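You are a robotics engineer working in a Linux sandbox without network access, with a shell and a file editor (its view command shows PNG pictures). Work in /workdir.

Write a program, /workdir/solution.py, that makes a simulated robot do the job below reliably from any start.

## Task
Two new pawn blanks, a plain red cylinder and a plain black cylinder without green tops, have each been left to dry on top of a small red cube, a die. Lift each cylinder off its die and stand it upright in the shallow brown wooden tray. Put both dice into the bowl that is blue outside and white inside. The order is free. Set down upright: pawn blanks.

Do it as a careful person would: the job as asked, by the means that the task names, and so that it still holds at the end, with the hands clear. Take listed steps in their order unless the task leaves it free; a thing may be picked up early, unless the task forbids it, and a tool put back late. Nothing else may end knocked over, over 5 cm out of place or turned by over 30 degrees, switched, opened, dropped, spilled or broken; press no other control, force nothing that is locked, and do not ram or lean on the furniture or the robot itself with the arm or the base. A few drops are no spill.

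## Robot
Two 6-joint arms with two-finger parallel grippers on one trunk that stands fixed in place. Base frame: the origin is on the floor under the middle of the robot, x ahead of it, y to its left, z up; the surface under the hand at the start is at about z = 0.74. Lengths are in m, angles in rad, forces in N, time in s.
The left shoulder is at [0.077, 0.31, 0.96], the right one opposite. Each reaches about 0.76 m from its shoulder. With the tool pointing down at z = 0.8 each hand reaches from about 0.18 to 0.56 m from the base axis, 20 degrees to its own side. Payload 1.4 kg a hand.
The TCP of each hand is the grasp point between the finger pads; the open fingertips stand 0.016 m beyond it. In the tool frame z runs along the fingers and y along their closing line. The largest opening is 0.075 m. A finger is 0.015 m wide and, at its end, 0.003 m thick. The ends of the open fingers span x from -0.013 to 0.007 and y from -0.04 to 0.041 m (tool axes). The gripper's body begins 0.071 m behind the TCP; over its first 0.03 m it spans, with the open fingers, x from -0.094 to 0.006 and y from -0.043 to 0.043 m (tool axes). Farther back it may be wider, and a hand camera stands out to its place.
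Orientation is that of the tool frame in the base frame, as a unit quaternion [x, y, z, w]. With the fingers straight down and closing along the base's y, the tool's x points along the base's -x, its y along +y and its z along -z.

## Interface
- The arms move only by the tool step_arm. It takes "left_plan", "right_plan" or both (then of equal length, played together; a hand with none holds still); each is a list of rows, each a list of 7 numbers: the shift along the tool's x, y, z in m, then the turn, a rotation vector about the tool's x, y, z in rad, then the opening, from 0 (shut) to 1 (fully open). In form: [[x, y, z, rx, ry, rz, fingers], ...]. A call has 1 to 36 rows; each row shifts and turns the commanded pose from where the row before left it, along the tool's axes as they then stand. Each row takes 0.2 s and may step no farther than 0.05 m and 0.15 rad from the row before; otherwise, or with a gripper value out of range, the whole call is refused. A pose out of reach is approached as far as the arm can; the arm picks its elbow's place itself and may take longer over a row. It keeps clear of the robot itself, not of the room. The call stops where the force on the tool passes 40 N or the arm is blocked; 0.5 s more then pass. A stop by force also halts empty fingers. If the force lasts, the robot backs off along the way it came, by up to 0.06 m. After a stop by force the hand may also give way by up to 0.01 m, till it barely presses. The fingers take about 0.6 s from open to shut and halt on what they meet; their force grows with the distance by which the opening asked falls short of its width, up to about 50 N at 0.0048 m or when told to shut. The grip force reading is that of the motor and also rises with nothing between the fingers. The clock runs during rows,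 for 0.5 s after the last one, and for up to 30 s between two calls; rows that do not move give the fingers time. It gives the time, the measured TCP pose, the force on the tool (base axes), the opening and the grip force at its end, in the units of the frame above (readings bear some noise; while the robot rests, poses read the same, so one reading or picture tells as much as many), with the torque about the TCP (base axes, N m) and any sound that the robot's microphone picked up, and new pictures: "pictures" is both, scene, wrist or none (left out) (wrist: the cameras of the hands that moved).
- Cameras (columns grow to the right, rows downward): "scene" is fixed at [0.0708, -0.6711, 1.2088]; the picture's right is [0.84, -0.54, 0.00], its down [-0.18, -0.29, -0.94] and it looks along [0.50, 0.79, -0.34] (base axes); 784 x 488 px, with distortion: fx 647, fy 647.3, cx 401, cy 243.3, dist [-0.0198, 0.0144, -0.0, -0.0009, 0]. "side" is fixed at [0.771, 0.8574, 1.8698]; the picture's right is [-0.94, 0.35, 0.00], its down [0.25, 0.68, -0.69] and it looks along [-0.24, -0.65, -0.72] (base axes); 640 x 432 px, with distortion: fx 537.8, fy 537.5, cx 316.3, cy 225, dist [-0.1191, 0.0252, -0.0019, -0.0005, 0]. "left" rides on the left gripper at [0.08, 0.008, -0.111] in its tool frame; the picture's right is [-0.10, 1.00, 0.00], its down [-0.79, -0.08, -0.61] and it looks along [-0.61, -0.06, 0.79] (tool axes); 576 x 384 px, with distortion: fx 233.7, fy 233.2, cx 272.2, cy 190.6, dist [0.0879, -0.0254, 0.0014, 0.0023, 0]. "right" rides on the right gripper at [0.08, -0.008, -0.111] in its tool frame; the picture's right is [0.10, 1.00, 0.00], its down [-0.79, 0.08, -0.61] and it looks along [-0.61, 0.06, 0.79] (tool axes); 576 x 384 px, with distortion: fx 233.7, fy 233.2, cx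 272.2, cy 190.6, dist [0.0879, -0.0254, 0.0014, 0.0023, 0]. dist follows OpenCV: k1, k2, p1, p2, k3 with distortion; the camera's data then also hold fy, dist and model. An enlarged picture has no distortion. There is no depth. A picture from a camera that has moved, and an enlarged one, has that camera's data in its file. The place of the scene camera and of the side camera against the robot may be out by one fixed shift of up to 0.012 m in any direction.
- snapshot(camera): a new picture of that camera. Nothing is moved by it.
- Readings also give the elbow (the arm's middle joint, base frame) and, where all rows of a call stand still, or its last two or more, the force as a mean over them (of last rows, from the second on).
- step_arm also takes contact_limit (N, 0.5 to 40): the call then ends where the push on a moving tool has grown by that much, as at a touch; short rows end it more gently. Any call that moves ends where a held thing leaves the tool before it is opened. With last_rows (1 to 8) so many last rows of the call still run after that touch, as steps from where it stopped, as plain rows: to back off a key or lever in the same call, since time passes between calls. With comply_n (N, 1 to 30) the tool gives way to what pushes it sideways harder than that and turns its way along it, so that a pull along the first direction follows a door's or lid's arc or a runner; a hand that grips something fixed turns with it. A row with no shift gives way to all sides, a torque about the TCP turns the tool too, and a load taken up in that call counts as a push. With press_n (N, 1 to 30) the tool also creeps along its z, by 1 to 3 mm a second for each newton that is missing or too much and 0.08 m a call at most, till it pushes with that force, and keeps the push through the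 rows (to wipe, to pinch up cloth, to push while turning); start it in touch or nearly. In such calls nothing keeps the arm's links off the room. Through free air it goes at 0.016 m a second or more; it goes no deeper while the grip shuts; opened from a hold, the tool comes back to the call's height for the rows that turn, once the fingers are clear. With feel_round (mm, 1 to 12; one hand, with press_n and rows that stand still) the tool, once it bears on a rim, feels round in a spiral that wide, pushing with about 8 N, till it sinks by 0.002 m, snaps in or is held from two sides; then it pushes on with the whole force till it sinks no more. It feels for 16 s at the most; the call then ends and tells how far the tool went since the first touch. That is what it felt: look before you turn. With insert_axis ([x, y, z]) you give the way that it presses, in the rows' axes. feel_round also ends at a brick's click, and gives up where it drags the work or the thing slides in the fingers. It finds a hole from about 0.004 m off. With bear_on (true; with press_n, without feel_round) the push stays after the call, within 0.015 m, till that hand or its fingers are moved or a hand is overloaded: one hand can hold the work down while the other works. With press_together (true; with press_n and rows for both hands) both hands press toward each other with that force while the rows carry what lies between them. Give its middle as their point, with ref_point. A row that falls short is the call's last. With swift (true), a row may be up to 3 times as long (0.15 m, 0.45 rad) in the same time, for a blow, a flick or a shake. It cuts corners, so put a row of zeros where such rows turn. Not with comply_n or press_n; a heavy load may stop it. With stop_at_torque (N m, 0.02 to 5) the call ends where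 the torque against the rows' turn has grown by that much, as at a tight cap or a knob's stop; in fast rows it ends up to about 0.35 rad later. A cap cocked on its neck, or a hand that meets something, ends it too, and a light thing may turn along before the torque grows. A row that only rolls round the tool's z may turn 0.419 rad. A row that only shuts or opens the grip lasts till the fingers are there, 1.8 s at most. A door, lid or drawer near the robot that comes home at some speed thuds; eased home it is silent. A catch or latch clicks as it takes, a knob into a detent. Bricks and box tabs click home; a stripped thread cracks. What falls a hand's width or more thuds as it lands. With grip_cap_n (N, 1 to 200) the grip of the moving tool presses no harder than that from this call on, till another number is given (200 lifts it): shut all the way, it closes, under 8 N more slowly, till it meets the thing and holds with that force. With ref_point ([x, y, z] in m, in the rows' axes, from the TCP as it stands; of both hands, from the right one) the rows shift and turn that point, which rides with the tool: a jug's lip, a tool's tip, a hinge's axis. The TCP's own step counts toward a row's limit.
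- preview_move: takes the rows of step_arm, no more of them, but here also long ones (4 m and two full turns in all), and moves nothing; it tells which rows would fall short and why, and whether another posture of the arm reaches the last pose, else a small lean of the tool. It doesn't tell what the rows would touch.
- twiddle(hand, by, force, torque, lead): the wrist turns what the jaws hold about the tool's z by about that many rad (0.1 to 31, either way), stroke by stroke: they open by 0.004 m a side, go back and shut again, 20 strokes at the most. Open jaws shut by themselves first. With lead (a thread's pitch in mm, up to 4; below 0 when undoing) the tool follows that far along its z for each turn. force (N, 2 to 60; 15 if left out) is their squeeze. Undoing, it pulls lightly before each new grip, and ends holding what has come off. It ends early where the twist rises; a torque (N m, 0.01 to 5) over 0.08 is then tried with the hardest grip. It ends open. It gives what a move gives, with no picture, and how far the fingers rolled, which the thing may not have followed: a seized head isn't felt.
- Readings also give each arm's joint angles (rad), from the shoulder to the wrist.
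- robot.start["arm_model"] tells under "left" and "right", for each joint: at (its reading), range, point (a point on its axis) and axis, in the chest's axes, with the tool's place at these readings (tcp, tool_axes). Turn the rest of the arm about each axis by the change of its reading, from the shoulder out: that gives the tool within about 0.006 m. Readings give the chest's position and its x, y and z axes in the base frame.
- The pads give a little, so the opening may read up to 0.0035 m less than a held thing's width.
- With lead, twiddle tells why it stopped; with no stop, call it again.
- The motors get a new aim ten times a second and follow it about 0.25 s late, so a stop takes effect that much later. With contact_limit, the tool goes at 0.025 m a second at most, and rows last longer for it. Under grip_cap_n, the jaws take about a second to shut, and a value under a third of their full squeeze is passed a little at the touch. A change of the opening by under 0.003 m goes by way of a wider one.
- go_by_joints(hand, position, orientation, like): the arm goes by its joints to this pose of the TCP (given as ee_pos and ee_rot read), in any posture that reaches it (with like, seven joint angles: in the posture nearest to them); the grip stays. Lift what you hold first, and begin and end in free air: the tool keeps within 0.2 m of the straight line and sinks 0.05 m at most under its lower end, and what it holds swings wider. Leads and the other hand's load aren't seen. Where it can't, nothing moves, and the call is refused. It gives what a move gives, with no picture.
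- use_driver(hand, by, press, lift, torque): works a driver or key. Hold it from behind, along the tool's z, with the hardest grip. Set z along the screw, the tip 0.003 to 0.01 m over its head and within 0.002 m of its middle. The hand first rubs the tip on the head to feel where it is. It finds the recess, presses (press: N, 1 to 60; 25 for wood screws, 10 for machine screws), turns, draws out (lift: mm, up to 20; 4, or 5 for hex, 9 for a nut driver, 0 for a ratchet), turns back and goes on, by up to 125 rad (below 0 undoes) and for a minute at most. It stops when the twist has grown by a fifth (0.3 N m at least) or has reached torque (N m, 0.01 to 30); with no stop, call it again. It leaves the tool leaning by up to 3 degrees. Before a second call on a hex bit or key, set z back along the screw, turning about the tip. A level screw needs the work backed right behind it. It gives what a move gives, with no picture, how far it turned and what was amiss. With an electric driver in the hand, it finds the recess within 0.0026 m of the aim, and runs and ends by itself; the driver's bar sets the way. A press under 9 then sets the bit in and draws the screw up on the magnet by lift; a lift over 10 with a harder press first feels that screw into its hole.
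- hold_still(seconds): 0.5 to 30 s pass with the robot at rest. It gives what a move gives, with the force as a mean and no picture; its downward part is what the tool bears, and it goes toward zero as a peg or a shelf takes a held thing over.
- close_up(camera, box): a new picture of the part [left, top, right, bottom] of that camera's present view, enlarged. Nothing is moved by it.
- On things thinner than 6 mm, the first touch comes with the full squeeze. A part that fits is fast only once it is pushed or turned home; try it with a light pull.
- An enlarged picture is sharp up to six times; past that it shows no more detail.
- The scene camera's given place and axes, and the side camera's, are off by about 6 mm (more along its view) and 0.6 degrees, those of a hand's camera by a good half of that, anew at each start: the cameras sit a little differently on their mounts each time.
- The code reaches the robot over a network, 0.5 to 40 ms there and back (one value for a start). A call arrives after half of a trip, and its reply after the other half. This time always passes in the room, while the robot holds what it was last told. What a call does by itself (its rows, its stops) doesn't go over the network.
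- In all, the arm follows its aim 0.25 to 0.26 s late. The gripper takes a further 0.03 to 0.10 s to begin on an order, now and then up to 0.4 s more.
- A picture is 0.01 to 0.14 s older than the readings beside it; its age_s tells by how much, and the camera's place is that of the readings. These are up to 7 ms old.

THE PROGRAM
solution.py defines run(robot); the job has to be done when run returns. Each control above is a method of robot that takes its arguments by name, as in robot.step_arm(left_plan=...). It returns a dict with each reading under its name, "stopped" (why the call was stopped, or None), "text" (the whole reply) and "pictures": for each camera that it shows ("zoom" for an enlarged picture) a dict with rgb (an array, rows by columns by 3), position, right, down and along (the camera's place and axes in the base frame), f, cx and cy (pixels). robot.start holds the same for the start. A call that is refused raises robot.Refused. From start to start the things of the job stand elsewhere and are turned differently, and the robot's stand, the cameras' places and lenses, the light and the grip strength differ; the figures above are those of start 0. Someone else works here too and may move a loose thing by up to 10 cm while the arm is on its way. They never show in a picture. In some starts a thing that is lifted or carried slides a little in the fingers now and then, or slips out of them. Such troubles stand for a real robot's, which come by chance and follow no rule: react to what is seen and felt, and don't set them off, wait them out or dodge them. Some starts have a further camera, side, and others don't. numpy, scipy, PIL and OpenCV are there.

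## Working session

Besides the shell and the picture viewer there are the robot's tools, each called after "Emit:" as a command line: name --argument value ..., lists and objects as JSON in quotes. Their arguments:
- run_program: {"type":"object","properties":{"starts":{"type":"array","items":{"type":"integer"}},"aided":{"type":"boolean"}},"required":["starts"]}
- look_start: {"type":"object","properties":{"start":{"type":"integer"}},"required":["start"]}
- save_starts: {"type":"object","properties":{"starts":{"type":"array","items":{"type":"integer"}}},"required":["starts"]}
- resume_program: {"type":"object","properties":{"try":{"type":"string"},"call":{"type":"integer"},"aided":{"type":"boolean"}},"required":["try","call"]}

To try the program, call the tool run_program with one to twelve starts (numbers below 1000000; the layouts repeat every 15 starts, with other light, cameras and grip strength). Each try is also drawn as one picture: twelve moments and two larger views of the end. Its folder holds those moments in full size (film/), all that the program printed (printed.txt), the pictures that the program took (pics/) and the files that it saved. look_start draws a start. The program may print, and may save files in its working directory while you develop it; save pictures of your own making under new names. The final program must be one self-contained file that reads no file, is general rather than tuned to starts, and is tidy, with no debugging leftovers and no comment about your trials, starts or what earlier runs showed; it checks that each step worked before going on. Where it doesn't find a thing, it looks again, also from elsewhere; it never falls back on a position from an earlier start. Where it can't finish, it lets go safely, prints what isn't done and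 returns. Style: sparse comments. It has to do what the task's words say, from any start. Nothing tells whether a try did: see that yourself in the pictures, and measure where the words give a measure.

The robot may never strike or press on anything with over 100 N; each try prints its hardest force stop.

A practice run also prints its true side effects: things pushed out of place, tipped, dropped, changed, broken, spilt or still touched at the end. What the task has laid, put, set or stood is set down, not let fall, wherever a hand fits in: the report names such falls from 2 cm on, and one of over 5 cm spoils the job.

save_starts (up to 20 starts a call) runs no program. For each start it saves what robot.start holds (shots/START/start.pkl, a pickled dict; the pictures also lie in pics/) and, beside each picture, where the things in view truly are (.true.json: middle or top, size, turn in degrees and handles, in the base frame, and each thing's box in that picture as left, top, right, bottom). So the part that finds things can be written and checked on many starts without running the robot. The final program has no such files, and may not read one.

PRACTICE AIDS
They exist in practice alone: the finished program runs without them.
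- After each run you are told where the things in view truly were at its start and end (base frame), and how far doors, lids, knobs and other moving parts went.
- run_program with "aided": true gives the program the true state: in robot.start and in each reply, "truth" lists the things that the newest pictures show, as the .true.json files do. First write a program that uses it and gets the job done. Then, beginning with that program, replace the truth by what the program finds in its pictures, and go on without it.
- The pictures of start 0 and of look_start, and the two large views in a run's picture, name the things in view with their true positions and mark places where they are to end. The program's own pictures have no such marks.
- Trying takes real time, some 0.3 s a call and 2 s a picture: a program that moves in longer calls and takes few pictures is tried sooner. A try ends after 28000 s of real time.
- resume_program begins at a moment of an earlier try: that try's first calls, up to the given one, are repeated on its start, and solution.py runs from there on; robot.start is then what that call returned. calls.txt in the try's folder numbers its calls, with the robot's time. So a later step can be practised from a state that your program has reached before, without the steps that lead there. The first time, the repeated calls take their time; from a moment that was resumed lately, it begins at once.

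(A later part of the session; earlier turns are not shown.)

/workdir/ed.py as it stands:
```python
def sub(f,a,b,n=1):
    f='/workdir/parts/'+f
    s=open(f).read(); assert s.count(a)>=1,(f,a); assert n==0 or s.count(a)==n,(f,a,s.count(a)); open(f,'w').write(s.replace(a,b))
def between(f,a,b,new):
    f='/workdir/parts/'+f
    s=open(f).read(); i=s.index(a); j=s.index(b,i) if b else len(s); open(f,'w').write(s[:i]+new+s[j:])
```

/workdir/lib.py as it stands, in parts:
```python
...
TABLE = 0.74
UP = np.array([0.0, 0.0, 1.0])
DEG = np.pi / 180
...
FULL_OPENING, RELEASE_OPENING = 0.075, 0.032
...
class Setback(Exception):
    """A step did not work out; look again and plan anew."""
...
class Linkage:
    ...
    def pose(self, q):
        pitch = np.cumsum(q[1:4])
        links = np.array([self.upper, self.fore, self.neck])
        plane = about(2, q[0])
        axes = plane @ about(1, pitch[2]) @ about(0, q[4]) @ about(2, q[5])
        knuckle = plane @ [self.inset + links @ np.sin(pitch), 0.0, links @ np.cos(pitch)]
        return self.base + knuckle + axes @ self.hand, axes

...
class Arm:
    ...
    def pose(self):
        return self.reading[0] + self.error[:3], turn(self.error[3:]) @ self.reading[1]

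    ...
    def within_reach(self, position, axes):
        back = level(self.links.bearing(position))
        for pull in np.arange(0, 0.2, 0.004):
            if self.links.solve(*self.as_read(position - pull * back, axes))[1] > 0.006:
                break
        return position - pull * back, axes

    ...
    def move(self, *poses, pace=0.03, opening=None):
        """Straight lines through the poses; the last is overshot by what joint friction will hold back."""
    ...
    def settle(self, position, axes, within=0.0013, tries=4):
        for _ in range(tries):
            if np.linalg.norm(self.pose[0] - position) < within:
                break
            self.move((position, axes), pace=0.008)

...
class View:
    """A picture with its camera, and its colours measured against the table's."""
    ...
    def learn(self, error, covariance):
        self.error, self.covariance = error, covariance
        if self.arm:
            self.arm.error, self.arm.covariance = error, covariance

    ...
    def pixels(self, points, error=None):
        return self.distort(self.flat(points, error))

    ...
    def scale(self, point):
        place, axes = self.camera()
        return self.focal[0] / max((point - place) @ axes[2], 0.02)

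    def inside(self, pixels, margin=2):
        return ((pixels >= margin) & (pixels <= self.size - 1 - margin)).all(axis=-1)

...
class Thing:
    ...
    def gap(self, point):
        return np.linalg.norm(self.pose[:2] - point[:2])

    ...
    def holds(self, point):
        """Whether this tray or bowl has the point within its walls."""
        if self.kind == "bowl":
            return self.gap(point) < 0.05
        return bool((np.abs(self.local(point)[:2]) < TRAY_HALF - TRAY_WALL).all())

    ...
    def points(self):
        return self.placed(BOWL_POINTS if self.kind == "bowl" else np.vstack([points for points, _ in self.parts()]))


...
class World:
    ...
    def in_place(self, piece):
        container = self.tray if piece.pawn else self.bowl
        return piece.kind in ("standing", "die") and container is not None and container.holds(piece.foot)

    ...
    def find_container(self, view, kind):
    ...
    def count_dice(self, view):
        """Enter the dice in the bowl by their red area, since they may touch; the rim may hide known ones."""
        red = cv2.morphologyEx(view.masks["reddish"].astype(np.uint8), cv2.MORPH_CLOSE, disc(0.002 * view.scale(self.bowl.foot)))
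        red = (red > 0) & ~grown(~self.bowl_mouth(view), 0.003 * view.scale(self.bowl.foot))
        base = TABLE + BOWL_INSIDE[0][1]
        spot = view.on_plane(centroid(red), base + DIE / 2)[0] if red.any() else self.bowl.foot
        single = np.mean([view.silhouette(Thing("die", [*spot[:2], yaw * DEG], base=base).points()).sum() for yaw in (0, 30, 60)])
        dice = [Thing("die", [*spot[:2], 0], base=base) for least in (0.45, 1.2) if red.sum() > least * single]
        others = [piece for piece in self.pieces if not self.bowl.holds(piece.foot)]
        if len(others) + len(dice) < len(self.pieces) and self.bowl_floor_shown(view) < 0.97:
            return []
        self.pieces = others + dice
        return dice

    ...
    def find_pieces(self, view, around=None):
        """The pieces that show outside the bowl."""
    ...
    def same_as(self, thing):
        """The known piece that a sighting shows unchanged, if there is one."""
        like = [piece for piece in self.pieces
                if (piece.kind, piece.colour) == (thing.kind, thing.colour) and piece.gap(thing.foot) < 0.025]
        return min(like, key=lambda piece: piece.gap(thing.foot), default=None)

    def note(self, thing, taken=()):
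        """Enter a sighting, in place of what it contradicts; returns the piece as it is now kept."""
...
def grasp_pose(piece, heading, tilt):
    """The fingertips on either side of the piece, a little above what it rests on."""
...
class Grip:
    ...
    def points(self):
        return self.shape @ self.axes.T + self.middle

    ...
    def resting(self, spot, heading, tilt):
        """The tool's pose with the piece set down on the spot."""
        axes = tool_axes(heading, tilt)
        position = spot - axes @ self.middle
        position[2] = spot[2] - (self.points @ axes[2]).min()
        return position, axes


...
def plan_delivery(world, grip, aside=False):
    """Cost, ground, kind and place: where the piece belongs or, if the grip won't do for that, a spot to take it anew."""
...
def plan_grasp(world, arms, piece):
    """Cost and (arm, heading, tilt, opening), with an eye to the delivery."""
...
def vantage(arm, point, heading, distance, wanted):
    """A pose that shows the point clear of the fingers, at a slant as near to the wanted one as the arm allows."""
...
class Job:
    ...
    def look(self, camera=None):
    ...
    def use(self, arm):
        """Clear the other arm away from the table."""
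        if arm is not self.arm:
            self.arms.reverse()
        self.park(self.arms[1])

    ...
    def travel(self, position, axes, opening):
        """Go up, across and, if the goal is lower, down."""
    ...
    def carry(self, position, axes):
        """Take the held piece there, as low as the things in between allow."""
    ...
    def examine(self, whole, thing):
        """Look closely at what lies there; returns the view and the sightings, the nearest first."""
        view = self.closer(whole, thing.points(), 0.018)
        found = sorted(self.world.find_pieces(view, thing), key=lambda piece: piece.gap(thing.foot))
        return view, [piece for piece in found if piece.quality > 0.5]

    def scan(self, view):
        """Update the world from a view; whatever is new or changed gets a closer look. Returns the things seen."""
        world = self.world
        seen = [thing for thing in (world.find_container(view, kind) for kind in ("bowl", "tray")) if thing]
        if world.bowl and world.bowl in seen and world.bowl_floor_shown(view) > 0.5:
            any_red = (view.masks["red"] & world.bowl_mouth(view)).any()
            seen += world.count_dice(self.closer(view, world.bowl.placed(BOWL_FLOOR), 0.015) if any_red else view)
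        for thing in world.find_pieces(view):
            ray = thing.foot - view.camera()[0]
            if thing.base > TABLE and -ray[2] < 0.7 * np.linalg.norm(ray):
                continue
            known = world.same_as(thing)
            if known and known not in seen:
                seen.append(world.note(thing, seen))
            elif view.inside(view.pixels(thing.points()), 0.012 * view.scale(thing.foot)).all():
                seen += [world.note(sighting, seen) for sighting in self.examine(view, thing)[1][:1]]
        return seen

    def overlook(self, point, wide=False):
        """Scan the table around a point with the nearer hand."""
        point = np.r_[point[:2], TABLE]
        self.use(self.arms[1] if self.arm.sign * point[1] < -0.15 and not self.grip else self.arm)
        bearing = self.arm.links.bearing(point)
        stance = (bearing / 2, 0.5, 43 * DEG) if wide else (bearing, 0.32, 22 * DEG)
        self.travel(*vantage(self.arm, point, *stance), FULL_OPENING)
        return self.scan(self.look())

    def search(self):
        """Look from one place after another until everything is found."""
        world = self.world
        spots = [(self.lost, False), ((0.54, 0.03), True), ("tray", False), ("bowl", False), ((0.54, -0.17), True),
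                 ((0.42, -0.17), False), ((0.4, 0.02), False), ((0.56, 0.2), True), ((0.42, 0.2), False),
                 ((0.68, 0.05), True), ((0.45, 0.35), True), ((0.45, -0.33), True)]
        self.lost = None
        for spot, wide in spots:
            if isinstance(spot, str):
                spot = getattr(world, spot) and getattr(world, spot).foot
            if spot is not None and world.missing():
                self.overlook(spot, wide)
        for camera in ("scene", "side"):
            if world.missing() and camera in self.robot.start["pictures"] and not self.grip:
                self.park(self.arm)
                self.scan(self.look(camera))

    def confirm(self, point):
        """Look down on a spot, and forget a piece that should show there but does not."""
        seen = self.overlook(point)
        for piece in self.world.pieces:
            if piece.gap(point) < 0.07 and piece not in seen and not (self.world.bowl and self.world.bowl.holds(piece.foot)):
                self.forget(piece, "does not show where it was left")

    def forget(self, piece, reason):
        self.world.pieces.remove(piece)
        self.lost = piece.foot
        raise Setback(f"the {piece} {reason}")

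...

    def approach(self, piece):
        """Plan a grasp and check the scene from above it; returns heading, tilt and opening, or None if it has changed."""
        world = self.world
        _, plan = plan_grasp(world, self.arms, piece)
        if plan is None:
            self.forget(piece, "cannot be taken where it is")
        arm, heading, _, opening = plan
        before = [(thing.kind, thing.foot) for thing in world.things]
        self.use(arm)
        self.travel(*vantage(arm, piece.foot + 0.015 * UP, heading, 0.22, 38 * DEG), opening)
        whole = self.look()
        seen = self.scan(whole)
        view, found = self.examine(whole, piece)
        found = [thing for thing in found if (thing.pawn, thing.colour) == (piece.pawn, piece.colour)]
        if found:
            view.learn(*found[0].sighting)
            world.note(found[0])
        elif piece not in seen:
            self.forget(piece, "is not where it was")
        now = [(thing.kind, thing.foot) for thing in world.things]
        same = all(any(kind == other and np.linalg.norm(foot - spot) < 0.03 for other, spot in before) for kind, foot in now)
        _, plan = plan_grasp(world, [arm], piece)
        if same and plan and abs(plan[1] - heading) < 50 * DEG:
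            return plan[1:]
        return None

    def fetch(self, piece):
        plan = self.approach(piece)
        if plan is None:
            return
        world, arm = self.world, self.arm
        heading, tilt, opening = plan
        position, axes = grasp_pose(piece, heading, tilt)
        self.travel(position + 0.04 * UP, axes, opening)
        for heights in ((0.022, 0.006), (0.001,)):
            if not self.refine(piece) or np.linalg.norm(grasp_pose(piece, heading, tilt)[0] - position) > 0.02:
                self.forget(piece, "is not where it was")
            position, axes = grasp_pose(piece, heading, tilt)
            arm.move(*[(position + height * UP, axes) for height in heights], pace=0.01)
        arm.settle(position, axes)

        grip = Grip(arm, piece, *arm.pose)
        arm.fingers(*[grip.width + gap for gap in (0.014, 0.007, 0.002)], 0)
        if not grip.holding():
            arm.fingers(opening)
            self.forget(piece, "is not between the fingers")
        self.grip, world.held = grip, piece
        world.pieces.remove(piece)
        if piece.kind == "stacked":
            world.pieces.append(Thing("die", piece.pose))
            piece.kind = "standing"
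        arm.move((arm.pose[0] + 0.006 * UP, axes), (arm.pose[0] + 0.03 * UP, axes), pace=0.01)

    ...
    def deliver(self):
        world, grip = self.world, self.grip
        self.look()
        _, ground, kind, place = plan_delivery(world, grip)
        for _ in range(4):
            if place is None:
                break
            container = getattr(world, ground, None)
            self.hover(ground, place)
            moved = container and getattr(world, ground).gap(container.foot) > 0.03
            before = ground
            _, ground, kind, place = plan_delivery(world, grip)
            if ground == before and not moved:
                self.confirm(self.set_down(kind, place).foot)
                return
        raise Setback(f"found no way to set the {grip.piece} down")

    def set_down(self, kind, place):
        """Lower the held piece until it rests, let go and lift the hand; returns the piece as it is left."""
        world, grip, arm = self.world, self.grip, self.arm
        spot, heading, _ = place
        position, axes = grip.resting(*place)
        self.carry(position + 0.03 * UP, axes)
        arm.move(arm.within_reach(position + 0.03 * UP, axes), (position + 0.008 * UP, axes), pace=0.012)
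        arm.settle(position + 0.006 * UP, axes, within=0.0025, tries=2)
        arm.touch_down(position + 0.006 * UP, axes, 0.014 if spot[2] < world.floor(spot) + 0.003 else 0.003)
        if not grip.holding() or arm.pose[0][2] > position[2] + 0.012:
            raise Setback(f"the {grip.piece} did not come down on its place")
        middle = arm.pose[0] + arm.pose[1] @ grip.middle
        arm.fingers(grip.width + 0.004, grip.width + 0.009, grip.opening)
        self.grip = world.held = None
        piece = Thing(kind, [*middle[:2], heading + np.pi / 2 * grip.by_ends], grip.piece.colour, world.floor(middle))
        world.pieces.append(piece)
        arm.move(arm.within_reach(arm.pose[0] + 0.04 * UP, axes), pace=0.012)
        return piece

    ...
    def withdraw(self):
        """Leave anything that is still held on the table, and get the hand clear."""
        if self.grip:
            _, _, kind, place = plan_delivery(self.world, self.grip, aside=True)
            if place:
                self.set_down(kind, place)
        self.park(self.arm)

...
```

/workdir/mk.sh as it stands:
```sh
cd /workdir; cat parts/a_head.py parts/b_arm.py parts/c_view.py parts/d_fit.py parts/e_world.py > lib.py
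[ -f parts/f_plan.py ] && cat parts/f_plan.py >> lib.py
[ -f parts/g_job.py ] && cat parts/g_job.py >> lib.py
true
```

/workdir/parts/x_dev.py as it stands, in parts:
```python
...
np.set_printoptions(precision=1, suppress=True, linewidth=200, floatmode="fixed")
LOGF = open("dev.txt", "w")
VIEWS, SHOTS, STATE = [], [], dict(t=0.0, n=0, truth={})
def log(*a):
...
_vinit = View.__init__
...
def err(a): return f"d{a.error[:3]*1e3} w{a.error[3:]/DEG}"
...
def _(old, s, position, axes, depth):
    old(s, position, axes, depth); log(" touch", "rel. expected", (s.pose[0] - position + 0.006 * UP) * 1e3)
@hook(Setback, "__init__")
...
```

View /workdir/v/a.png

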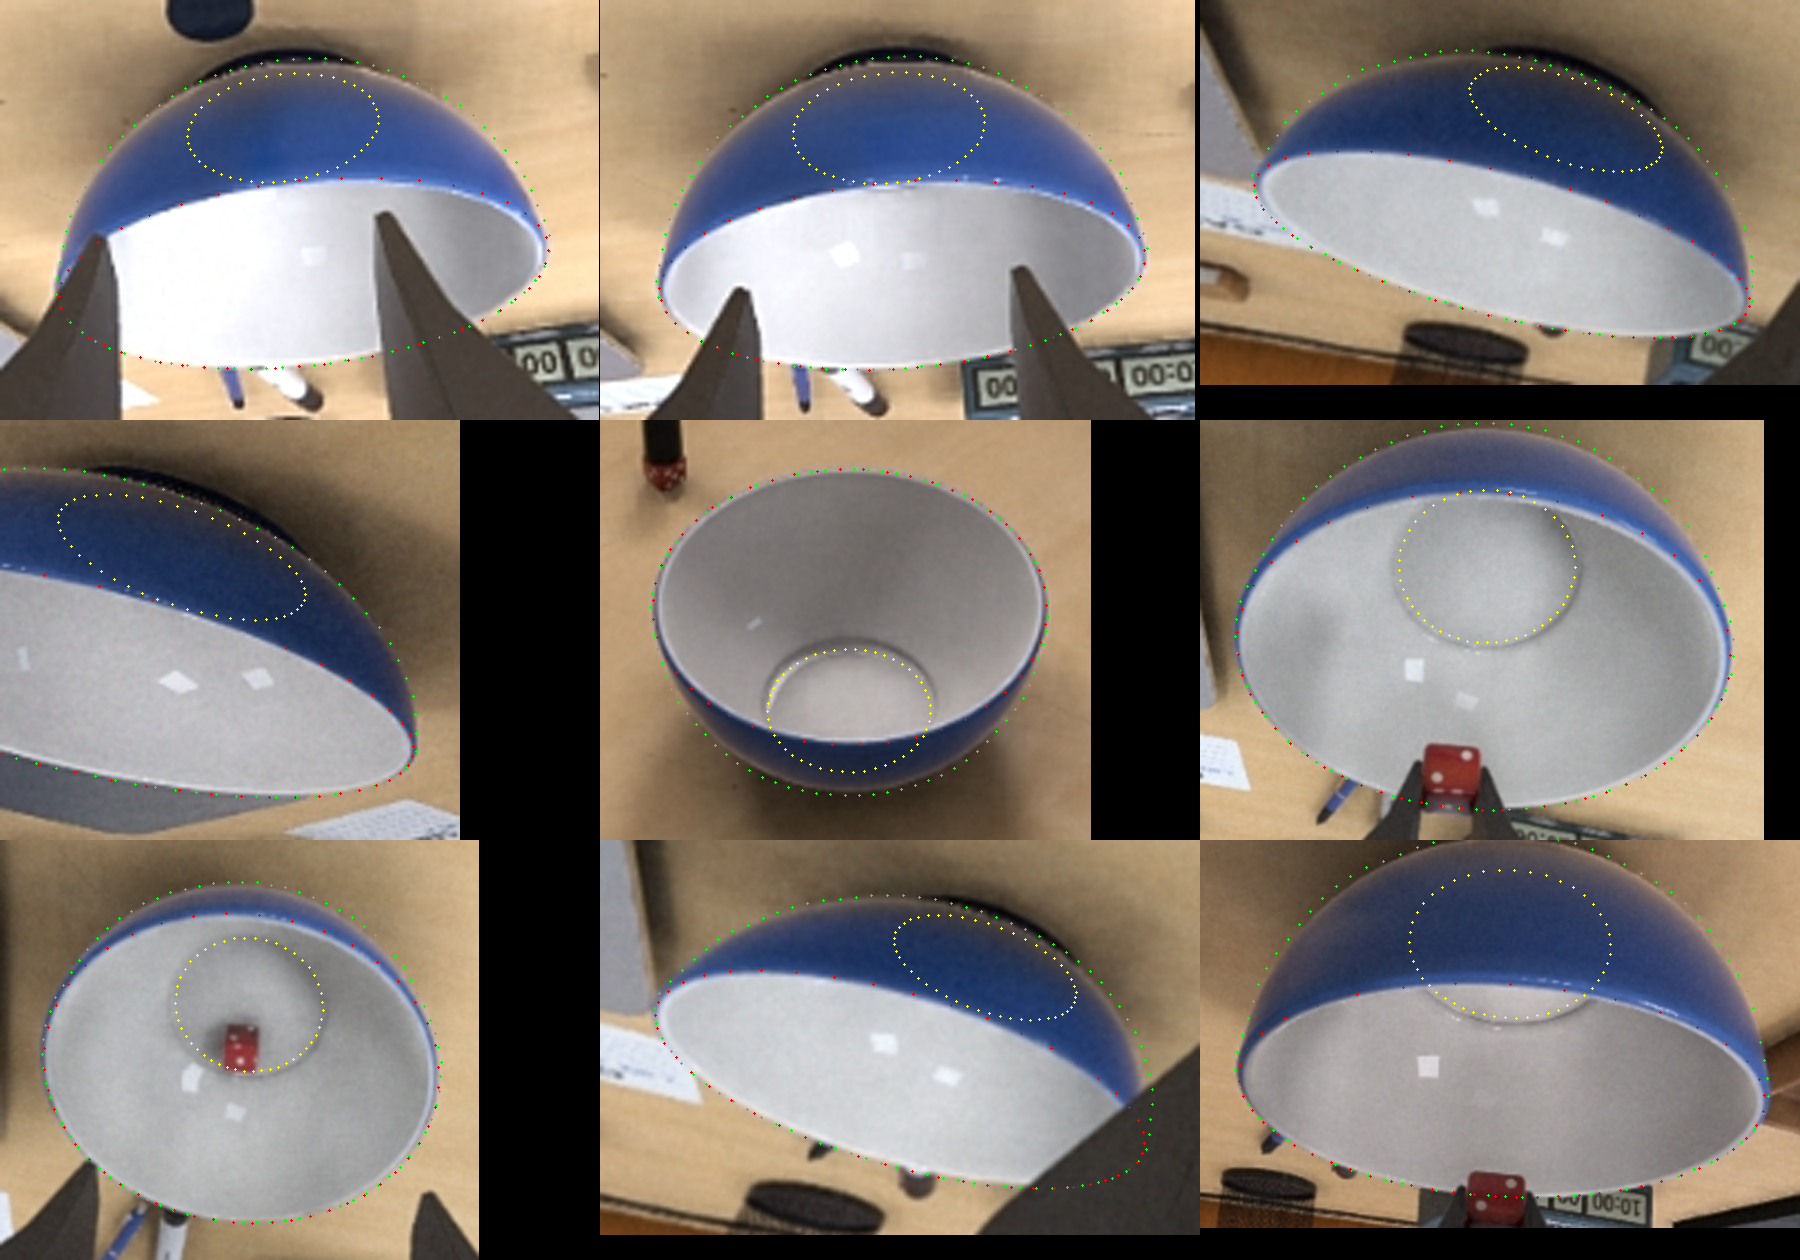

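```bash
cd /workdir && python3 - <<'EOF'
from ed import *
f='e_world.py'
sub(f,'for least in (0.45, 1.2)','for least in (0.35, 1.12)')
f='g_job.py'
between(f,'        for thing in world.find_pieces(view):\n','    def overlook','''        for thing in world.find_pieces(view):
            known = world.same_as(thing)
            placed = [piece for piece in world.pieces if piece.pawn and world.in_place(piece) and piece.colour == thing.colour]
            if known and known not in seen:
                seen.append(world.note(thing, seen))
            elif placed and placed[0].gap(thing.foot) < 0.025:
                seen += placed
            elif view.inside(view.pixels(thing.points()), 0.012 * view.scale(thing.foot)).all():
                seen += [world.note(sighting, seen) for sighting in self.examine(view, thing)[1][:1]]
        return seen

    def identify(self, whole, piece, seen):
        """Bring a piece up to date from a close look; it is forgotten if it shows neither there nor in the scan."""
        view, found = self.examine(whole, piece)
        found = [thing for thing in found if (thing.pawn, thing.colour) == (piece.pawn, piece.colour)]
        if found:
            view.learn(*found[0].sighting)
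            self.world.note(found[0])
        elif piece not in seen:
            self.forget(piece, "is not where it was")

''')
between(f,'    def overlook','    def search','''    def overlook(self, point, wide=False):
        """Look at the table around a point, with the other hand if that is much nearer."""
        point = np.r_[point[:2], TABLE]
        near, other = (np.linalg.norm(point - arm.links.base) for arm in self.arms)
        self.use(self.arms[1] if other < near - 0.09 and not self.grip else self.arm)
        bearing = self.arm.links.bearing(point)
        stance = (bearing / 2, 0.5, 43 * DEG) if wide else (bearing, 0.32, 22 * DEG)
        self.travel(*vantage(self.arm, point, *stance), FULL_OPENING)
        return self.look()

''')
sub(f,'                self.overlook(spot, wide)\n','                self.scan(self.overlook(spot, wide))\n')
between(f,'    def confirm','    def forget','''    def confirm(self, point):
        """Look down on a spot and check the pieces that were left there."""
        world, view = self.world, self.overlook(point)
        seen = self.scan(view)
        for piece in list(world.pieces):
            if piece.gap(point) < 0.06 and not (world.bowl and world.bowl.holds(piece.foot)):
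                self.identify(view, piece, seen)

''')
between(f,'    def approach','        position, axes = grasp_pose(piece, heading, tilt)\n        self.travel','''    def approach(self, piece):
        """Check the scene from above the piece; returns heading, tilt and opening of a grasp, or None to think again."""
        world = self.world
        _, plan = plan_grasp(world, self.arms, piece)
        if plan is None:
            self.forget(piece, "cannot be taken where it is")
        arm, heading, _, opening = plan
        kind, foot = piece.kind, piece.foot
        self.use(arm)
        self.travel(*vantage(arm, foot + 0.015 * UP, heading, 0.22, 38 * DEG), opening)
        whole = self.look()
        self.identify(whole, piece, self.scan(whole))
        if piece.kind != kind or piece.gap(foot) > 0.035 or piece not in world.pieces:
            return None
        _, plan = plan_grasp(world, [arm], piece)
        return plan and plan[1:]

    def fetch(self, piece):
        plan = self.approach(piece)
        if plan is None:
            return
        world, arm = self.world, self.arm
        heading, tilt, opening = plan
''')
sub(f,'self.confirm(self.set_down(kind, place).foot)','self.confirm(self.set_down(ground, kind, place).foot)')
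between(f,'    def set_down','        arm.settle(position + 0.006','''    def set_down(self, ground, kind, place):
        """Lower the held piece until it rests, let go and lift the hand; returns the piece as it is left."""
        world, grip, arm = self.world, self.grip, self.arm
        spot, heading, tilt = place
        position, axes = grip.resting(*place)
        self.carry(position + 0.026 * UP, axes)
        arm.move(arm.within_reach(position + 0.026 * UP, axes), pace=0.014)
        if container := getattr(world, ground, None):
            now = world.find_container(self.look(), ground)
            if now is None or now.gap(container.foot) > 0.015:
                raise Setback(f"the {ground} is not where it was")
            spot = spot + now.foot - container.foot
            position, axes = grip.resting(spot, heading, tilt)
        arm.move(arm.within_reach(position + 0.018 * UP, axes), (position + 0.008 * UP, axes), pace=0.01)
''')
sub(f,'''arm.pose[0][2] > position[2] + 0.012:''','''arm.pose[0][2] > position[2] + (0.012 if grip.piece.pawn else 0.02):''')
sub(f,'''            _, _, kind, place = plan_delivery(self.world, self.grip, aside=True)
            if place:
                self.set_down(kind, place)''','''            _, ground, kind, place = plan_delivery(self.world, self.grip, aside=True)
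            if place:
                self.set_down(ground, kind, place)''')
f='x_dev.py'
sub(f,'''old(s, position, axes, depth); log(" touch", "rel. expected", (s.pose[0] - position + 0.006 * UP) * 1e3)''','''old(s, position, axes, depth); log(" touch", "rel. expected", (s.pose[0] - position + 0.006 * UP) * 1e3, err(s))
    for cam in ("scene", "side") if OUTSIDE else ():
        if cam in s.robot.start["pictures"]:
            v = View.__new__(View); _vinit(v, cam, s.robot.start["pictures"][cam]); c = v.pixels(s.pose[0] + [-0.03, 0, 0.04])[0]
            h = np.array([1.5, 1]) * 0.09 * v.scale(s.pose[0]); c = np.clip(c, h, v.size - h)
            im = s.robot.close_up(camera=cam, box=[int(x) for x in (*(c - h), *(c + h))])["pictures"]["zoom"]["rgb"]
            VIEWS.append(dict(n=STATE["n"])); cv2.imwrite(f"out{STATE['n']}.png", im[..., ::-1])''')
sub(f,'LOGF = open','OUTSIDE = True\nLOGF = open')
EOF
sh mk.sh; cat lib.py parts/x_dev.py > solution.py; python3 -c "import lib"
```

```text
(no output)
```

Emit:
run_program --starts '[24,21,12]'

```text
start 24: the program ran to its end; ended at 168 s after 189 calls; force stops 0; side effects: none; picture: runs/008_start24/film.png
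truly, at the start (base frame, m): pawn blank middle [0.48, 0.15, 0.771], turned -90.0 degrees; piece tray top [0.634, 0.13, 0.745], turned -179.0 degrees; pawn blank middle [0.48, 0.0, 0.771], turned -90.0 degrees; dice middle [0.48, 0.15, 0.748], turned -90.0 degrees; bowl middle [0.682, -0.045, 0.774], turned -157.0 degrees; dice middle [0.48, 0.0, 0.748], turned -90.0 degrees
truly, at the end (base frame, m): pawn blank middle [0.608, 0.127, 0.76], turned -72.0 degrees; piece tray top [0.634, 0.13, 0.745], turned -179.0 degrees; pawn blank middle [0.67, 0.129, 0.76], turned -54.0 degrees; dice middle [0.696, -0.038, 0.756], turned -157.0 degrees; bowl middle [0.682, -0.045, 0.774], turned -157.0 degrees; dice middle [0.661, -0.041, 0.756], turned -44.0 degrees; work light switch middle [0.592, -0.44, 0.769], turned to 10.0 degrees (shut -10.0, open 10.0); kitchen scale tare button middle [0.609, -0.31, 0.759], slid to -0.0 (shut 0.0, open 0.002); adapter plug middle [0.67, -0.44, 0.788], turned 90.0 degrees
truly, parts that move: work light switch turns from -10 (shut) to 10 (open) degrees: 10 at the start, 10 to 10 on the way, 10 at the end; kitchen scale tare button slides from 0 (shut) to 2 (open) mm: -0 at the start, -0 to -0 on the way, -0 at the end; clock start key slides from 0 (shut) to 2 (open) mm: -0 at the start, -0 to -0 on the way, -0 at the end; clock minutes key slides from 0 (shut) to 2 (open) mm: -0 at the start, -0 to -0 on the way, -0 at the end; clock clear key slides from 0 (shut) to 2 (open) mm: -0 at the start, -0 to -0 on the way, -0 at the end; clock rocker turns from -6 (shut) to 6 (open) degrees: 6 at the start, 6 to 6 on the way, 6 at the end; clock battery lid turns from 0 (shut) to 110 (open) degrees: -0 at the start, -0 to -0 on the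 way, -0 at the end; top desk pedestal drawer slides from 0 (shut) to 455 (open) mm: 0 at the start, 0 to 0 on the way, 0 at the end
Trying again: the die is not where it was.
Trying again: the bowl is not where it was.
Both pawn blanks stand in the tray and both dice lie in the bowl.

start 21: the program ran to its end; ended at 152 s after 165 calls; force stops 0; side effects: none; picture: runs/008_start21/film.png
truly, at the start (base frame, m): pawn blank middle [0.48, 0.1, 0.771], turned -90.0 degrees; piece tray top [0.731, 0.132, 0.745], turned 91.0 degrees; pawn blank middle [0.48, -0.05, 0.771], turned -90.0 degrees; dice middle [0.48, 0.1, 0.748], turned -90.0 degrees; bowl middle [0.649, -0.081, 0.774], turned -173.0 degrees; dice middle [0.48, -0.05, 0.748], turned -90.0 degrees
truly, at the end (base frame, m): pawn blank middle [0.735, 0.144, 0.76], turned -77.0 degrees; piece tray top [0.731, 0.132, 0.745], turned 91.0 degrees; pawn blank middle [0.722, 0.101, 0.76], turned -54.0 degrees; dice middle [0.676, -0.073, 0.759], turned -160.0 degrees; bowl middle [0.649, -0.081, 0.774], turned -173.0 degrees; dice middle [0.653, -0.079, 0.756], turned -87.0 degrees; work light switch middle [0.592, -0.49, 0.769], turned to 10.0 degrees (shut -10.0, open 10.0); kitchen scale tare button middle [0.609, -0.36, 0.759], slid to -0.0 (shut 0.0, open 0.002); adapter plug middle [0.67, -0.49, 0.788], turned 90.0 degrees
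truly, parts that move: work light switch turns from -10 (shut) to 10 (open) degrees: 10 at the start, 10 to 10 on the way, 10 at the end; kitchen scale tare button slides from 0 (shut) to 2 (open) mm: -0 at the start, -0 to -0 on the way, -0 at the end; clock start key slides from 0 (shut) to 2 (open) mm: -0 at the start, -0 to -0 on the way, -0 at the end; clock minutes key slides from 0 (shut) to 2 (open) mm: -0 at the start, -0 to -0 on the way, -0 at the end; clock clear key slides from 0 (shut) to 2 (open) mm: -0 at the start, -0 to -0 on the way, -0 at the end; clock rocker turns from -6 (shut) to 6 (open) degrees: 6 at the start, 6 to 6 on the way, 6 at the end; clock battery lid turns from 0 (shut) to 110 (open) degrees: -0 at the start, -0 to -0 on the way, -0 at the end; top desk pedestal drawer slides from 0 (shut) to 455 (open) mm: 0 at the start, 0 to 0 on the way, 0 at the end
Both pawn blanks stand in the tray and both dice lie in the bowl.

start 12: the program ran to its end; ended at 282 s after 327 calls; force stops 2, the hardest at 47 N; side effects: dice is still touched; picture: runs/008_start12/film.png
truly, at the start (base frame, m): pawn blank middle [0.48, 0.1, 0.771], turned -90.0 degrees; piece tray top [0.674, 0.148, 0.745], turned 43.0 degrees; pawn blank middle [0.48, -0.05, 0.771], turned -90.0 degrees; dice middle [0.48, 0.1, 0.748], turned -90.0 degrees; bowl middle [0.658, -0.094, 0.774], turned 27.0 degrees; dice middle [0.48, -0.05, 0.748], turned -90.0 degrees; kitchen scale tare button middle [0.609, -0.36, 0.759], slid to -0.0 (shut 0.0, open 0.002)
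truly, at the end (base frame, m): pawn blank middle [0.659, 0.139, 0.76], turned -120.0 degrees; piece tray top [0.674, 0.148, 0.745], turned 44.0 degrees; pawn blank middle [0.694, 0.174, 0.76], turned -90.0 degrees; dice middle [0.66, -0.086, 0.756], turned -88.0 degrees; bowl middle [0.658, -0.094, 0.774], turned 27.0 degrees; dice middle [0.398, -0.125, 0.749], turned -64.0 degrees; kitchen scale tare button middle [0.609, -0.36, 0.759], slid to -0.0 (shut 0.0, open 0.002); top desk pedestal drawer middle [0.583, -0.27, 0.503], slid to 0.0 (shut 0.0, open 0.455); kitchen scale middle [0.695, -0.305, 0.749], turned -90.0 degrees; piece tray middle [0.674, 0.148, 0.751], turned 44.0 degrees; work light switch middle [0.592, -0.49, 0.769], turned to 10.0 degrees (shut -10.0, open 10.0)
truly, parts that move: kitchen scale tare button slides from 0 (shut) to 2 (open) mm: -0 at the start, -0 to -0 on the way, -0 at the end; work light switch turns from -10 (shut) to 10 (open) degrees: 10 at the start, 10 to 10 on the way, 10 at the end; clock start key slides from 0 (shut) to 2 (open) mm: -0 at the start, -0 to -0 on the way, -0 at the end; clock minutes key slides from 0 (shut) to 2 (open) mm: -0 at the start, -0 to -0 on the way, -0 at the end; clock clear key slides from 0 (shut) to 2 (open) mm: -0 at the start, -0 to -0 on the way, -0 at the end; clock rocker turns from -6 (shut) to 6 (open) degrees: 6 at the start, 6 to 6 on the way, 6 at the end; clock battery lid turns from 0 (shut) to 110 (open) degrees: -0 at the start, -0 to -0 on the way, -0 at the end; top desk pedestal drawer slides from 0 (shut) to 455 (open) mm: 0 at the start, 0 to 0 on the way, 0 at the end
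Trying again: the red pawn blank is not where it was.
Trying again: the left arm stopped short: None.
Trying again: the left arm stopped short: None.
Trying again: the left arm stopped short: None.
Trying again: the left arm stopped short: None.
Trying again: the left arm stopped short: stopped in row 3 (left hand): the force on the tool passed its limit at 47 N (the readings are from after the stop); the commanded pose is now the measured one.
Trying again: the right arm stopped short: None.
Trying again: the right arm stopped short: None.
Trying again: the right arm stopped short: None.
Trying again: the right arm stopped short: stopped in row 1 (right hand): the force on the tool passed its limit at 40 N (the readings are from after the stop); the commanded pose is now the measured one.
Trying again: the bowl is not where it was.
Stopped: the right arm stopped short: None.
Not done: the die is not in its place; the die is not in its place; no bowl was found.
```

```bash
cd /workdir && grep -n "SETBACK" runs/008_start12/dev.txt | cut -c1-100; grep -v "    fingers" runs/008_start12/dev.txt | cut -c1-175 | sed -n '1,95p'
```

```text
53: 52  44.1 SETBACK the red pawn blank is not where it was
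125:123 120.3 SETBACK the left arm stopped short: None
128:124 121.3 SETBACK the left arm stopped short: None
131:125 122.3 SETBACK the left arm stopped short: None
134:126 123.3 SETBACK the left arm stopped short: None
154:144 137.7 SETBACK the left arm stopped short: stopped in row 3 (left hand): the force on the too
290:281 252.5 SETBACK the right arm stopped short: None
300:289 257.2 SETBACK the right arm stopped short: None
316:304 265.4 SETBACK the right arm stopped short: None
319:305 266.6 SETBACK the right arm stopped short: stopped in row 1 (right hand): the force on the t
335:320 272.7 SETBACK the bowl is not where it was
343:327 281.9 SETBACK the right arm stopped short: None
  2   0.0 mount right True [ 1.3  0.8 -3.0]
  4   0.0 mount left True [ 1.9  2.8 -3.2]
  5   3.2     move r 12 to [ 300.0 -460.0 1000.0] [-17.2   2.9] off [-0.3 -0.2 -1.6] F [ 0.2  0.8 -0.3]
  6   4.7     move l 5 to [ 325.2   77.8 1041.7] [-14.7  26.0] off [-0.7 -0.3 -6.8] F [ 0.6  0.3 -1.7]
  7   4.7  count 7 0 0.00
  8   4.7  examine 8 stacked-r(473,100,1)q0.93 -> stacked-r(474,101,-0)q0.85
  9   4.7  examine 9 lying-b(491,-58,149)q0.78 -> stacked-b(475,-49,-3)q0.78
  9   4.7 scan 7 left bowl(648,-88,-3)q0.85 tray(662,152,44)q0.96 stacked-r(474,101,-0)q0.85 stacked-b(475,-49,-3)q0.78 d[-0.4 -0.3 -0.3] w[ 3.7 -0.5 -0.6]
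  9   4.7 GRASP stacked-r(474,101,-0)q0.85 2.7 ('left', -26, 39, 0.046) 0.4s
 10   8.2     move l 9 to [453.2 101.5 865.0] [-25.7  20.0] off [2.8 0.2 7.8] F [ 2.7 -2.3  0.4]
 11   8.2 scan 11 left tray(669,152,44)q0.95 stacked-b(478,-49,3)q0.90 stacked-r(477,100,83)q0.83 d[-1.3 -0.2 -1.1] w[ 3.7 -0.4 -0.4]
 12   8.2  examine 12 stacked-r(477,100,83)q0.83 -> stacked-r(477,100,-2)q0.87
 12   8.2 GRASP stacked-r(477,100,-2)q0.87 3.0 ('left', -26, 36, 0.046) 0.3s
 13  10.4     move l 3 to [472.7 102.2 819.5] [-25.6  36.0] off [-2.2 -0.2 -2.3] F [ 0.0 -0.7  3.1]
 15  10.4  refine 15 True stacked-r(477,100,-4)q0.87 q0.89/1 change [-1.7  0.3  2.1] d[-0.3 -0.0 -2.6] w[ 3.7 -0.3 -0.4]
 16  11.8     move l 2 to [471.9 102.3 785.5] [-25.6  36.0] off [-1.4 -1.1 -0.8] F [ 1.7 -0.5  3.0]
 18  11.8  refine 18 True stacked-r(476,100,-5)q0.87 q0.91/1 change [-0.5 -0.4  0.1] d[-0.1  0.1 -2.6] w[ 3.8 -0.2 -0.3]
 19  12.6     move l 1 to [471.6 102.0 780.5] [-25.6  36.0] off [-1.3  1.0 -1.9] F [0.3 0.0 1.6]
 20  13.3     move l 1 to [471.6 102.0 779.5] [-25.6  36.0] off [0.3 0.1 0.0] F [ 1.8 -1.5  0.0]
 22  16.4     move l 2 to [472.2 102.1 809.4] [-25.6  36.0] off [-0.6 -0.3 -0.3] F [-0.5  0.5 -4.3]
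 24  16.4  in hand 24 met 0.97/1 w 17.5 middle [1.1 0.3 9.8] change [-0.0  0.3 -0.3] upright 37.3 change 1.5
 24  16.4 DELIVER 0.8 tray standing (array([690.8, 173.5, 745.0]), -11, 40) 0.0s
 25  18.6     move l 8 to [655.9 180.2 810.0] [-11.3  40.3] off [-0.8 -2.2  4.6] F [-9.4  1.9  0.7]
 27  18.6  in hand 27 met 0.68/2 w 17.5 middle [5.9 1.3 0.1] change [ 4.8  1.0 -9.7] upright 27.5 change -9.7
 27  18.6 scan 26 left tray(673,151,43)q0.97 d[-1.3  0.2 -2.2] w[ 3.6  0.5 -0.4]
 27  18.6 DELIVER 2.5 tray standing (array([641.9, 138.6, 745.0]), -16, 31) 0.0s
 28  20.1     move l 3 to [646.5 136.0 790.0] [-15.5  30.5] off [-0.4 -0.2 -0.1] F [-13.4   3.1   1.2]
 29  20.8     move l 1 to [646.5 136.0 789.2] [-15.5  30.5] off [-1.9 -1.6 -4.8] F [ 9.1 -2.6 -1.0]
 31  20.8  in hand 31 met 0.96/1 w 17.5 middle [1.5 0.5 9.3] change [-4.4 -0.7  9.2] upright 38.7 change 11.2
 32  22.1     move l 2 to [639.0 137.0 777.5] [-15.5  30.5] off [-2.2  1.1 -7.1] F [-11.2   3.5   0.8]
 33  23.0     move l 1 to [639.0 137.0 775.5] [-15.5  30.5] off [-0.0  1.2 -3.8] F [-4.9  0.9 -1.2]
 34  23.8     move l 1 to [639.0 137.0 775.5] [-15.5  30.5] off [-1.5  1.5 -3.3] F [ 3.3 -1.1 -1.8]
 35  24.7     move l 1 to [639.0 137.0 773.0] [-15.5  30.5] off [-1.8  0.2 -2.2] F [ 3.0 -1.5  0.1]
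 36  25.4     move l 1 to [639.0 137.0 770.5] [-15.5  30.5] off [ 0.4 -0.8  1.1] F [-3.1  0.6  0.6]
 37  26.1     move l 1 to [639.0 137.0 768.0] [-15.5  30.5] off [ 2.3 -0.6  4.9] F [-1.0  0.9  0.9]
 38  27.1     move l 1 to [641.3 136.4 772.9] [-15.8  30.8] off [ 2.5 -0.2  3.7] F [-6.0  2.9  0.3]
 38  27.1  touch rel. expected [ 4.8 -0.8  7.1] d[-1.1  1.3 -2.7] w[ 3.8  0.5 -0.3]
 42  29.8     move l 1 to [645.1 135.8 819.4] [-15.5  30.5] off [-1.0 -0.1 -2.3] F [-2.7  0.8 -2.0]
 43  31.0     move l 1 to [636.4 137.9 865.0] [-15.5  30.5] off [0.9 0.3 2.1] F [-0.5  0.6 -1.6]
 44  32.5     move l 5 to [569.2 149.1 919.3] [-15.6  20.0] off [ 1.1  1.5 -3.2] F [-3.7  1.0 -2.0]
 45  32.5  count 45 0 0.00
 45  32.5 scan 45 left bowl(652,-84,3)q0.56 tray(671,151,44)q0.96 standing-r(645,138,-16)q0.00 stacked-b(479,-47,1)q0.79 d[-0.2 -0.3 -0.3] w[ 4.7  1.0 -1.0]
 46  32.5  examine 46 standing-r(645,138,-16)q0.00 -> lying-r(631,143,-19)q0.81
 46  32.5 GRASP lying-r(631,143,-19)q0.81 42.9 ('left', -31, 27, 0.046) 2.7s
 47  37.0     move l 4 to [606.2 148.4 865.0] [-30.6  23.0] off [-0.7 -3.6  8.6] F [-3.4  1.1  0.3]
 48  37.0 scan 48 left bowl(647,-72,11)q0.67 tray(673,153,43)q0.84 lying-r(631,145,162)q0.84 d[-0.2 -4.4 -3.3] w[ 7.1  0.5 -0.5]
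 49  37.0  examine 49 lying-r(631,145,162)q0.84 -> lying-r(631,146,-18)q0.85
 49  37.0 GRASP lying-r(631,146,-18)q0.85 40.6 ('left', -6, 48, 0.036) 4.2s
 50  44.1     move l 5 to [618.6 147.1 803.7] [-6.1 48.0] off [2.8 2.2 2.7] F [-3.4  0.6  3.6]
 52  44.1  refine 52 False lying-r(631,146,-18)q0.85 q0.12/1 change [ 0.3 -3.1 -1.8] d[-0.1 -1.7 -1.1] w[ 5.9  0.5 -0.4]
 52  44.1 SETBACK the red pawn blank is not where it was
 53  45.5     move l 1 to [621.0 152.3 865.0] [-6.3 48.6] off [ 0.5 -0.6 -0.1] F [ 0.9  0.9 -2.1]
 54  47.3     move l 5 to [553.1 158.3 919.3] [-15.1  20.0] off [ 2.3 -0.6  6.9] F [ 1.8 -0.2  0.9]
 55  47.3  count 55 0 0.00
 56  47.3  examine 56 lying-r(631,148,163)q0.78 -> lying-r(631,148,162)q0.78
 56  47.3 scan 55 left bowl(649,-75,-6)q0.58 tray(671,156,43)q0.95 stacked-b(479,-41,5)q0.86 lying-r(631,148,162)q0.78 d[ 0.4 -0.4  0.6] w[ 5.7  1.1 -1.1]
 56  47.3 GRASP lying-r(631,148,162)q0.78 42.4 ('left', -30, 24, 0.046) 3.1s
 57  52.2     move l 4 to [606.4 153.3 865.0] [-30.5  23.0] off [ 0.0 -1.3  2.4] F [ 1.5 -0.5  1.1]
 58  52.2 scan 58 left bowl(648,-74,-2)q0.73 tray(672,155,43)q0.85 lying-r(631,148,-18)q0.81 d[-0.6 -1.2 -2.9] w[ 6.3  0.4 -0.8]
 59  52.2  examine 59 lying-r(631,148,-18)q0.81 -> lying-r(631,148,-18)q0.82
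 59  52.2 GRASP lying-r(631,148,-18)q0.82 43.0 ('left', -30, 24, 0.036) 2.7s
 60  56.4     move l 2 to [623.0 152.6 805.6] [-30.4  24.0] off [-3.6  0.5 -5.6] F [-12.4   1.5   0.5]
 62  56.4  refine 62 True lying-r(631,146,162)q0.82 q0.66/7 change [ 0.7 -3.3  0.3] d[-0.9  0.4 -3.3] w[ 6.1  0.1 -0.8]
 63  58.2     move l 2 to [623.4 150.9 771.6] [-30.4  24.0] off [0.9 1.2 0.8] F [ 5.5 -0.9  0.8]
 65  58.2  refine 65 True lying-r(631,144,162)q0.82 q0.49/6 change [ 0.0 -3.0 -0.1] d[-0.8  1.6 -3.3] w[ 6.0 -0.0 -0.8]
 66  59.2     move l 1 to [623.3 149.1 766.6] [-30.4  24.0] off [2.1 0.1 1.4] F [-5.1  1.3  1.2]
 67  60.0     move l 1 to [623.3 149.1 765.6] [-30.4  24.0] off [ 1.5 -1.0  1.0] F [10.6 -1.7 -0.4]
 68  60.9     move l 1 to [623.3 149.1 765.6] [-30.4  24.0] off [ 1.1 -1.1 -1.3] F [-1.4  0.3  0.7]
 69  61.6     move l 1 to [623.3 149.1 765.6] [-30.4  24.0] off [-0.7  0.1  1.4] F [-9.0  2.4 -0.1]
 70  62.5     move l 1 to [623.3 149.1 765.6] [-30.4  24.0] off [ 0.2 -1.5 -1.3] F [ 5.6 -1.6 -0.9]
 72  65.6     move l 2 to [623.2 147.7 798.8] [-30.4  24.0] off [-3.5 -0.1 -7.2] F [ 0.0 -0.9 -2.0]
 74  65.6  in hand 74 met 0.70/2 w 17.3 middle [-9.4  0.7 11.2] change [-5.9  0.7 -1.6] upright -62.5 change 3.2
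 74  65.6 DELIVER 24.0 table lying (array([390.0, 120.0, 740.0]), -29, 27) 0.4s
 75  68.7     move l 10 to [377.8 125.8 800.0] [-28.6  27.5] off [ 1.0 -0.1  0.4] F [ 5.7 -1.9 -3.0]
 77  68.7  in hand 77 met 0.81/1 w 17.3 middle [-9.5  0.9 11.3] change [-0.1  0.1  0.1] upright -63.0 change -0.4
 78  68.7  examine 78 standing-b(511,-84,-0)q0.68 -> stacked-b(480,-44,10)q0.89
 78  68.7 scan 76 left tray(672,154,44)q0.98 stacked-b(480,-44,10)q0.89 d[ 1.2  2.5 -0.5] w[ 3.4 -0.6  0.2]
 78  68.7 DELIVER 24.0 table lying (array([390.0, 120.0, 740.0]), -29, 27) 0.4s
 79  70.5     move l 2 to [377.6 125.8 790.0] [-28.6  27.0] off [-2.2  0.2 -0.6] F [-5.5  3.2  1.5]
 80  71.3     move l 1 to [377.6 125.8 780.8] [-28.6  27.0] off [-0.5  0.8  0.7] F [-0.3  0.3  2.8]
 81  72.4     move l 2 to [377.6 125.8 762.8] [-28.6  27.0] off [ 0.3 -1.1 -1.6] F [0.3 1.3 3.0]
 82  73.1     move l 1 to [377.6 125.8 758.3] [-28.6  27.0] off [ 0.4  0.0 -0.1] F [ 1.6 -0.5  3.2]
 83  73.8     move l 1 to [377.6 125.8 755.8] [-28.6  27.0] off [-0.2 -0.8  2.1] F [1.2 0.1 5.3]
 84  74.6     move l 1 to [377.6 125.8 753.3] [-28.6  27.0] off [ 0.1 -0.6  4.1] F [-2.6  2.2 10.1]
 85  75.5     move l 1 to [377.8 125.2 757.4] [-28.6  27.3] off [ 0.6 -0.7  1.1] F [ 0.3  0.7 -0.3]
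 85  75.5  touch rel. expected [ 0.7 -1.3  3.7] d[ 1.2  2.5 -0.5] w[ 3.4 -0.6  0.2]
 89  78.5     move l 1 to [378.9 123.6 798.7] [-28.6  27.0] off [0.0 0.3 0.9] F [ 0.1 -0.4 -2.8]
 90  80.0     move l 1 to [378.9 123.9 865.0] [-28.8  26.9] off [-0.1 -0.2  0.9] F [ 3.4 -1.0 -2.0]
 91  81.5     move l 4 to [360.8 125.9 933.6] [-28.7   5.0] off [1.2 1.0 5.7] F [-1.0  0.0 -1.0]
 92  81.5 scan 92 left lying-r(391,118,154)q0.99 stacked-b(481,-44,8)q0.95 die(477,101,1)q0.69 d[ 0.5  1.0 -0.2] w[ 2.9 -0.5  0.2]
 93  81.5  examine 93 lying-r(391,118,154)q0.99 -> lying-r(392,118,154)q0.97
 93  81.5 GRASP lying-r(392,118,154)q0.97 17.5 ('left', -26, 48, 0.046) 9.7s
 94  93.2     move l 4 to [371.4 119.0 865.0] [-25.5  20.0] off [ 0.1 -2.3 -3.0] F [ 4.1 -1.4 -0.3]
 95  93.2 scan 95 left tray(670,154,45)q0.97 lying-r(393,117,153)q0.94 die(478,100,1)q0.69 d[ 0.9  0.4 -0.6] w[ 3.3 -0.7  0.1]
 96  93.2  examine 96 lying-r(393,117,153)q0.94 -> lying-r(394,116,154)q0.92
```

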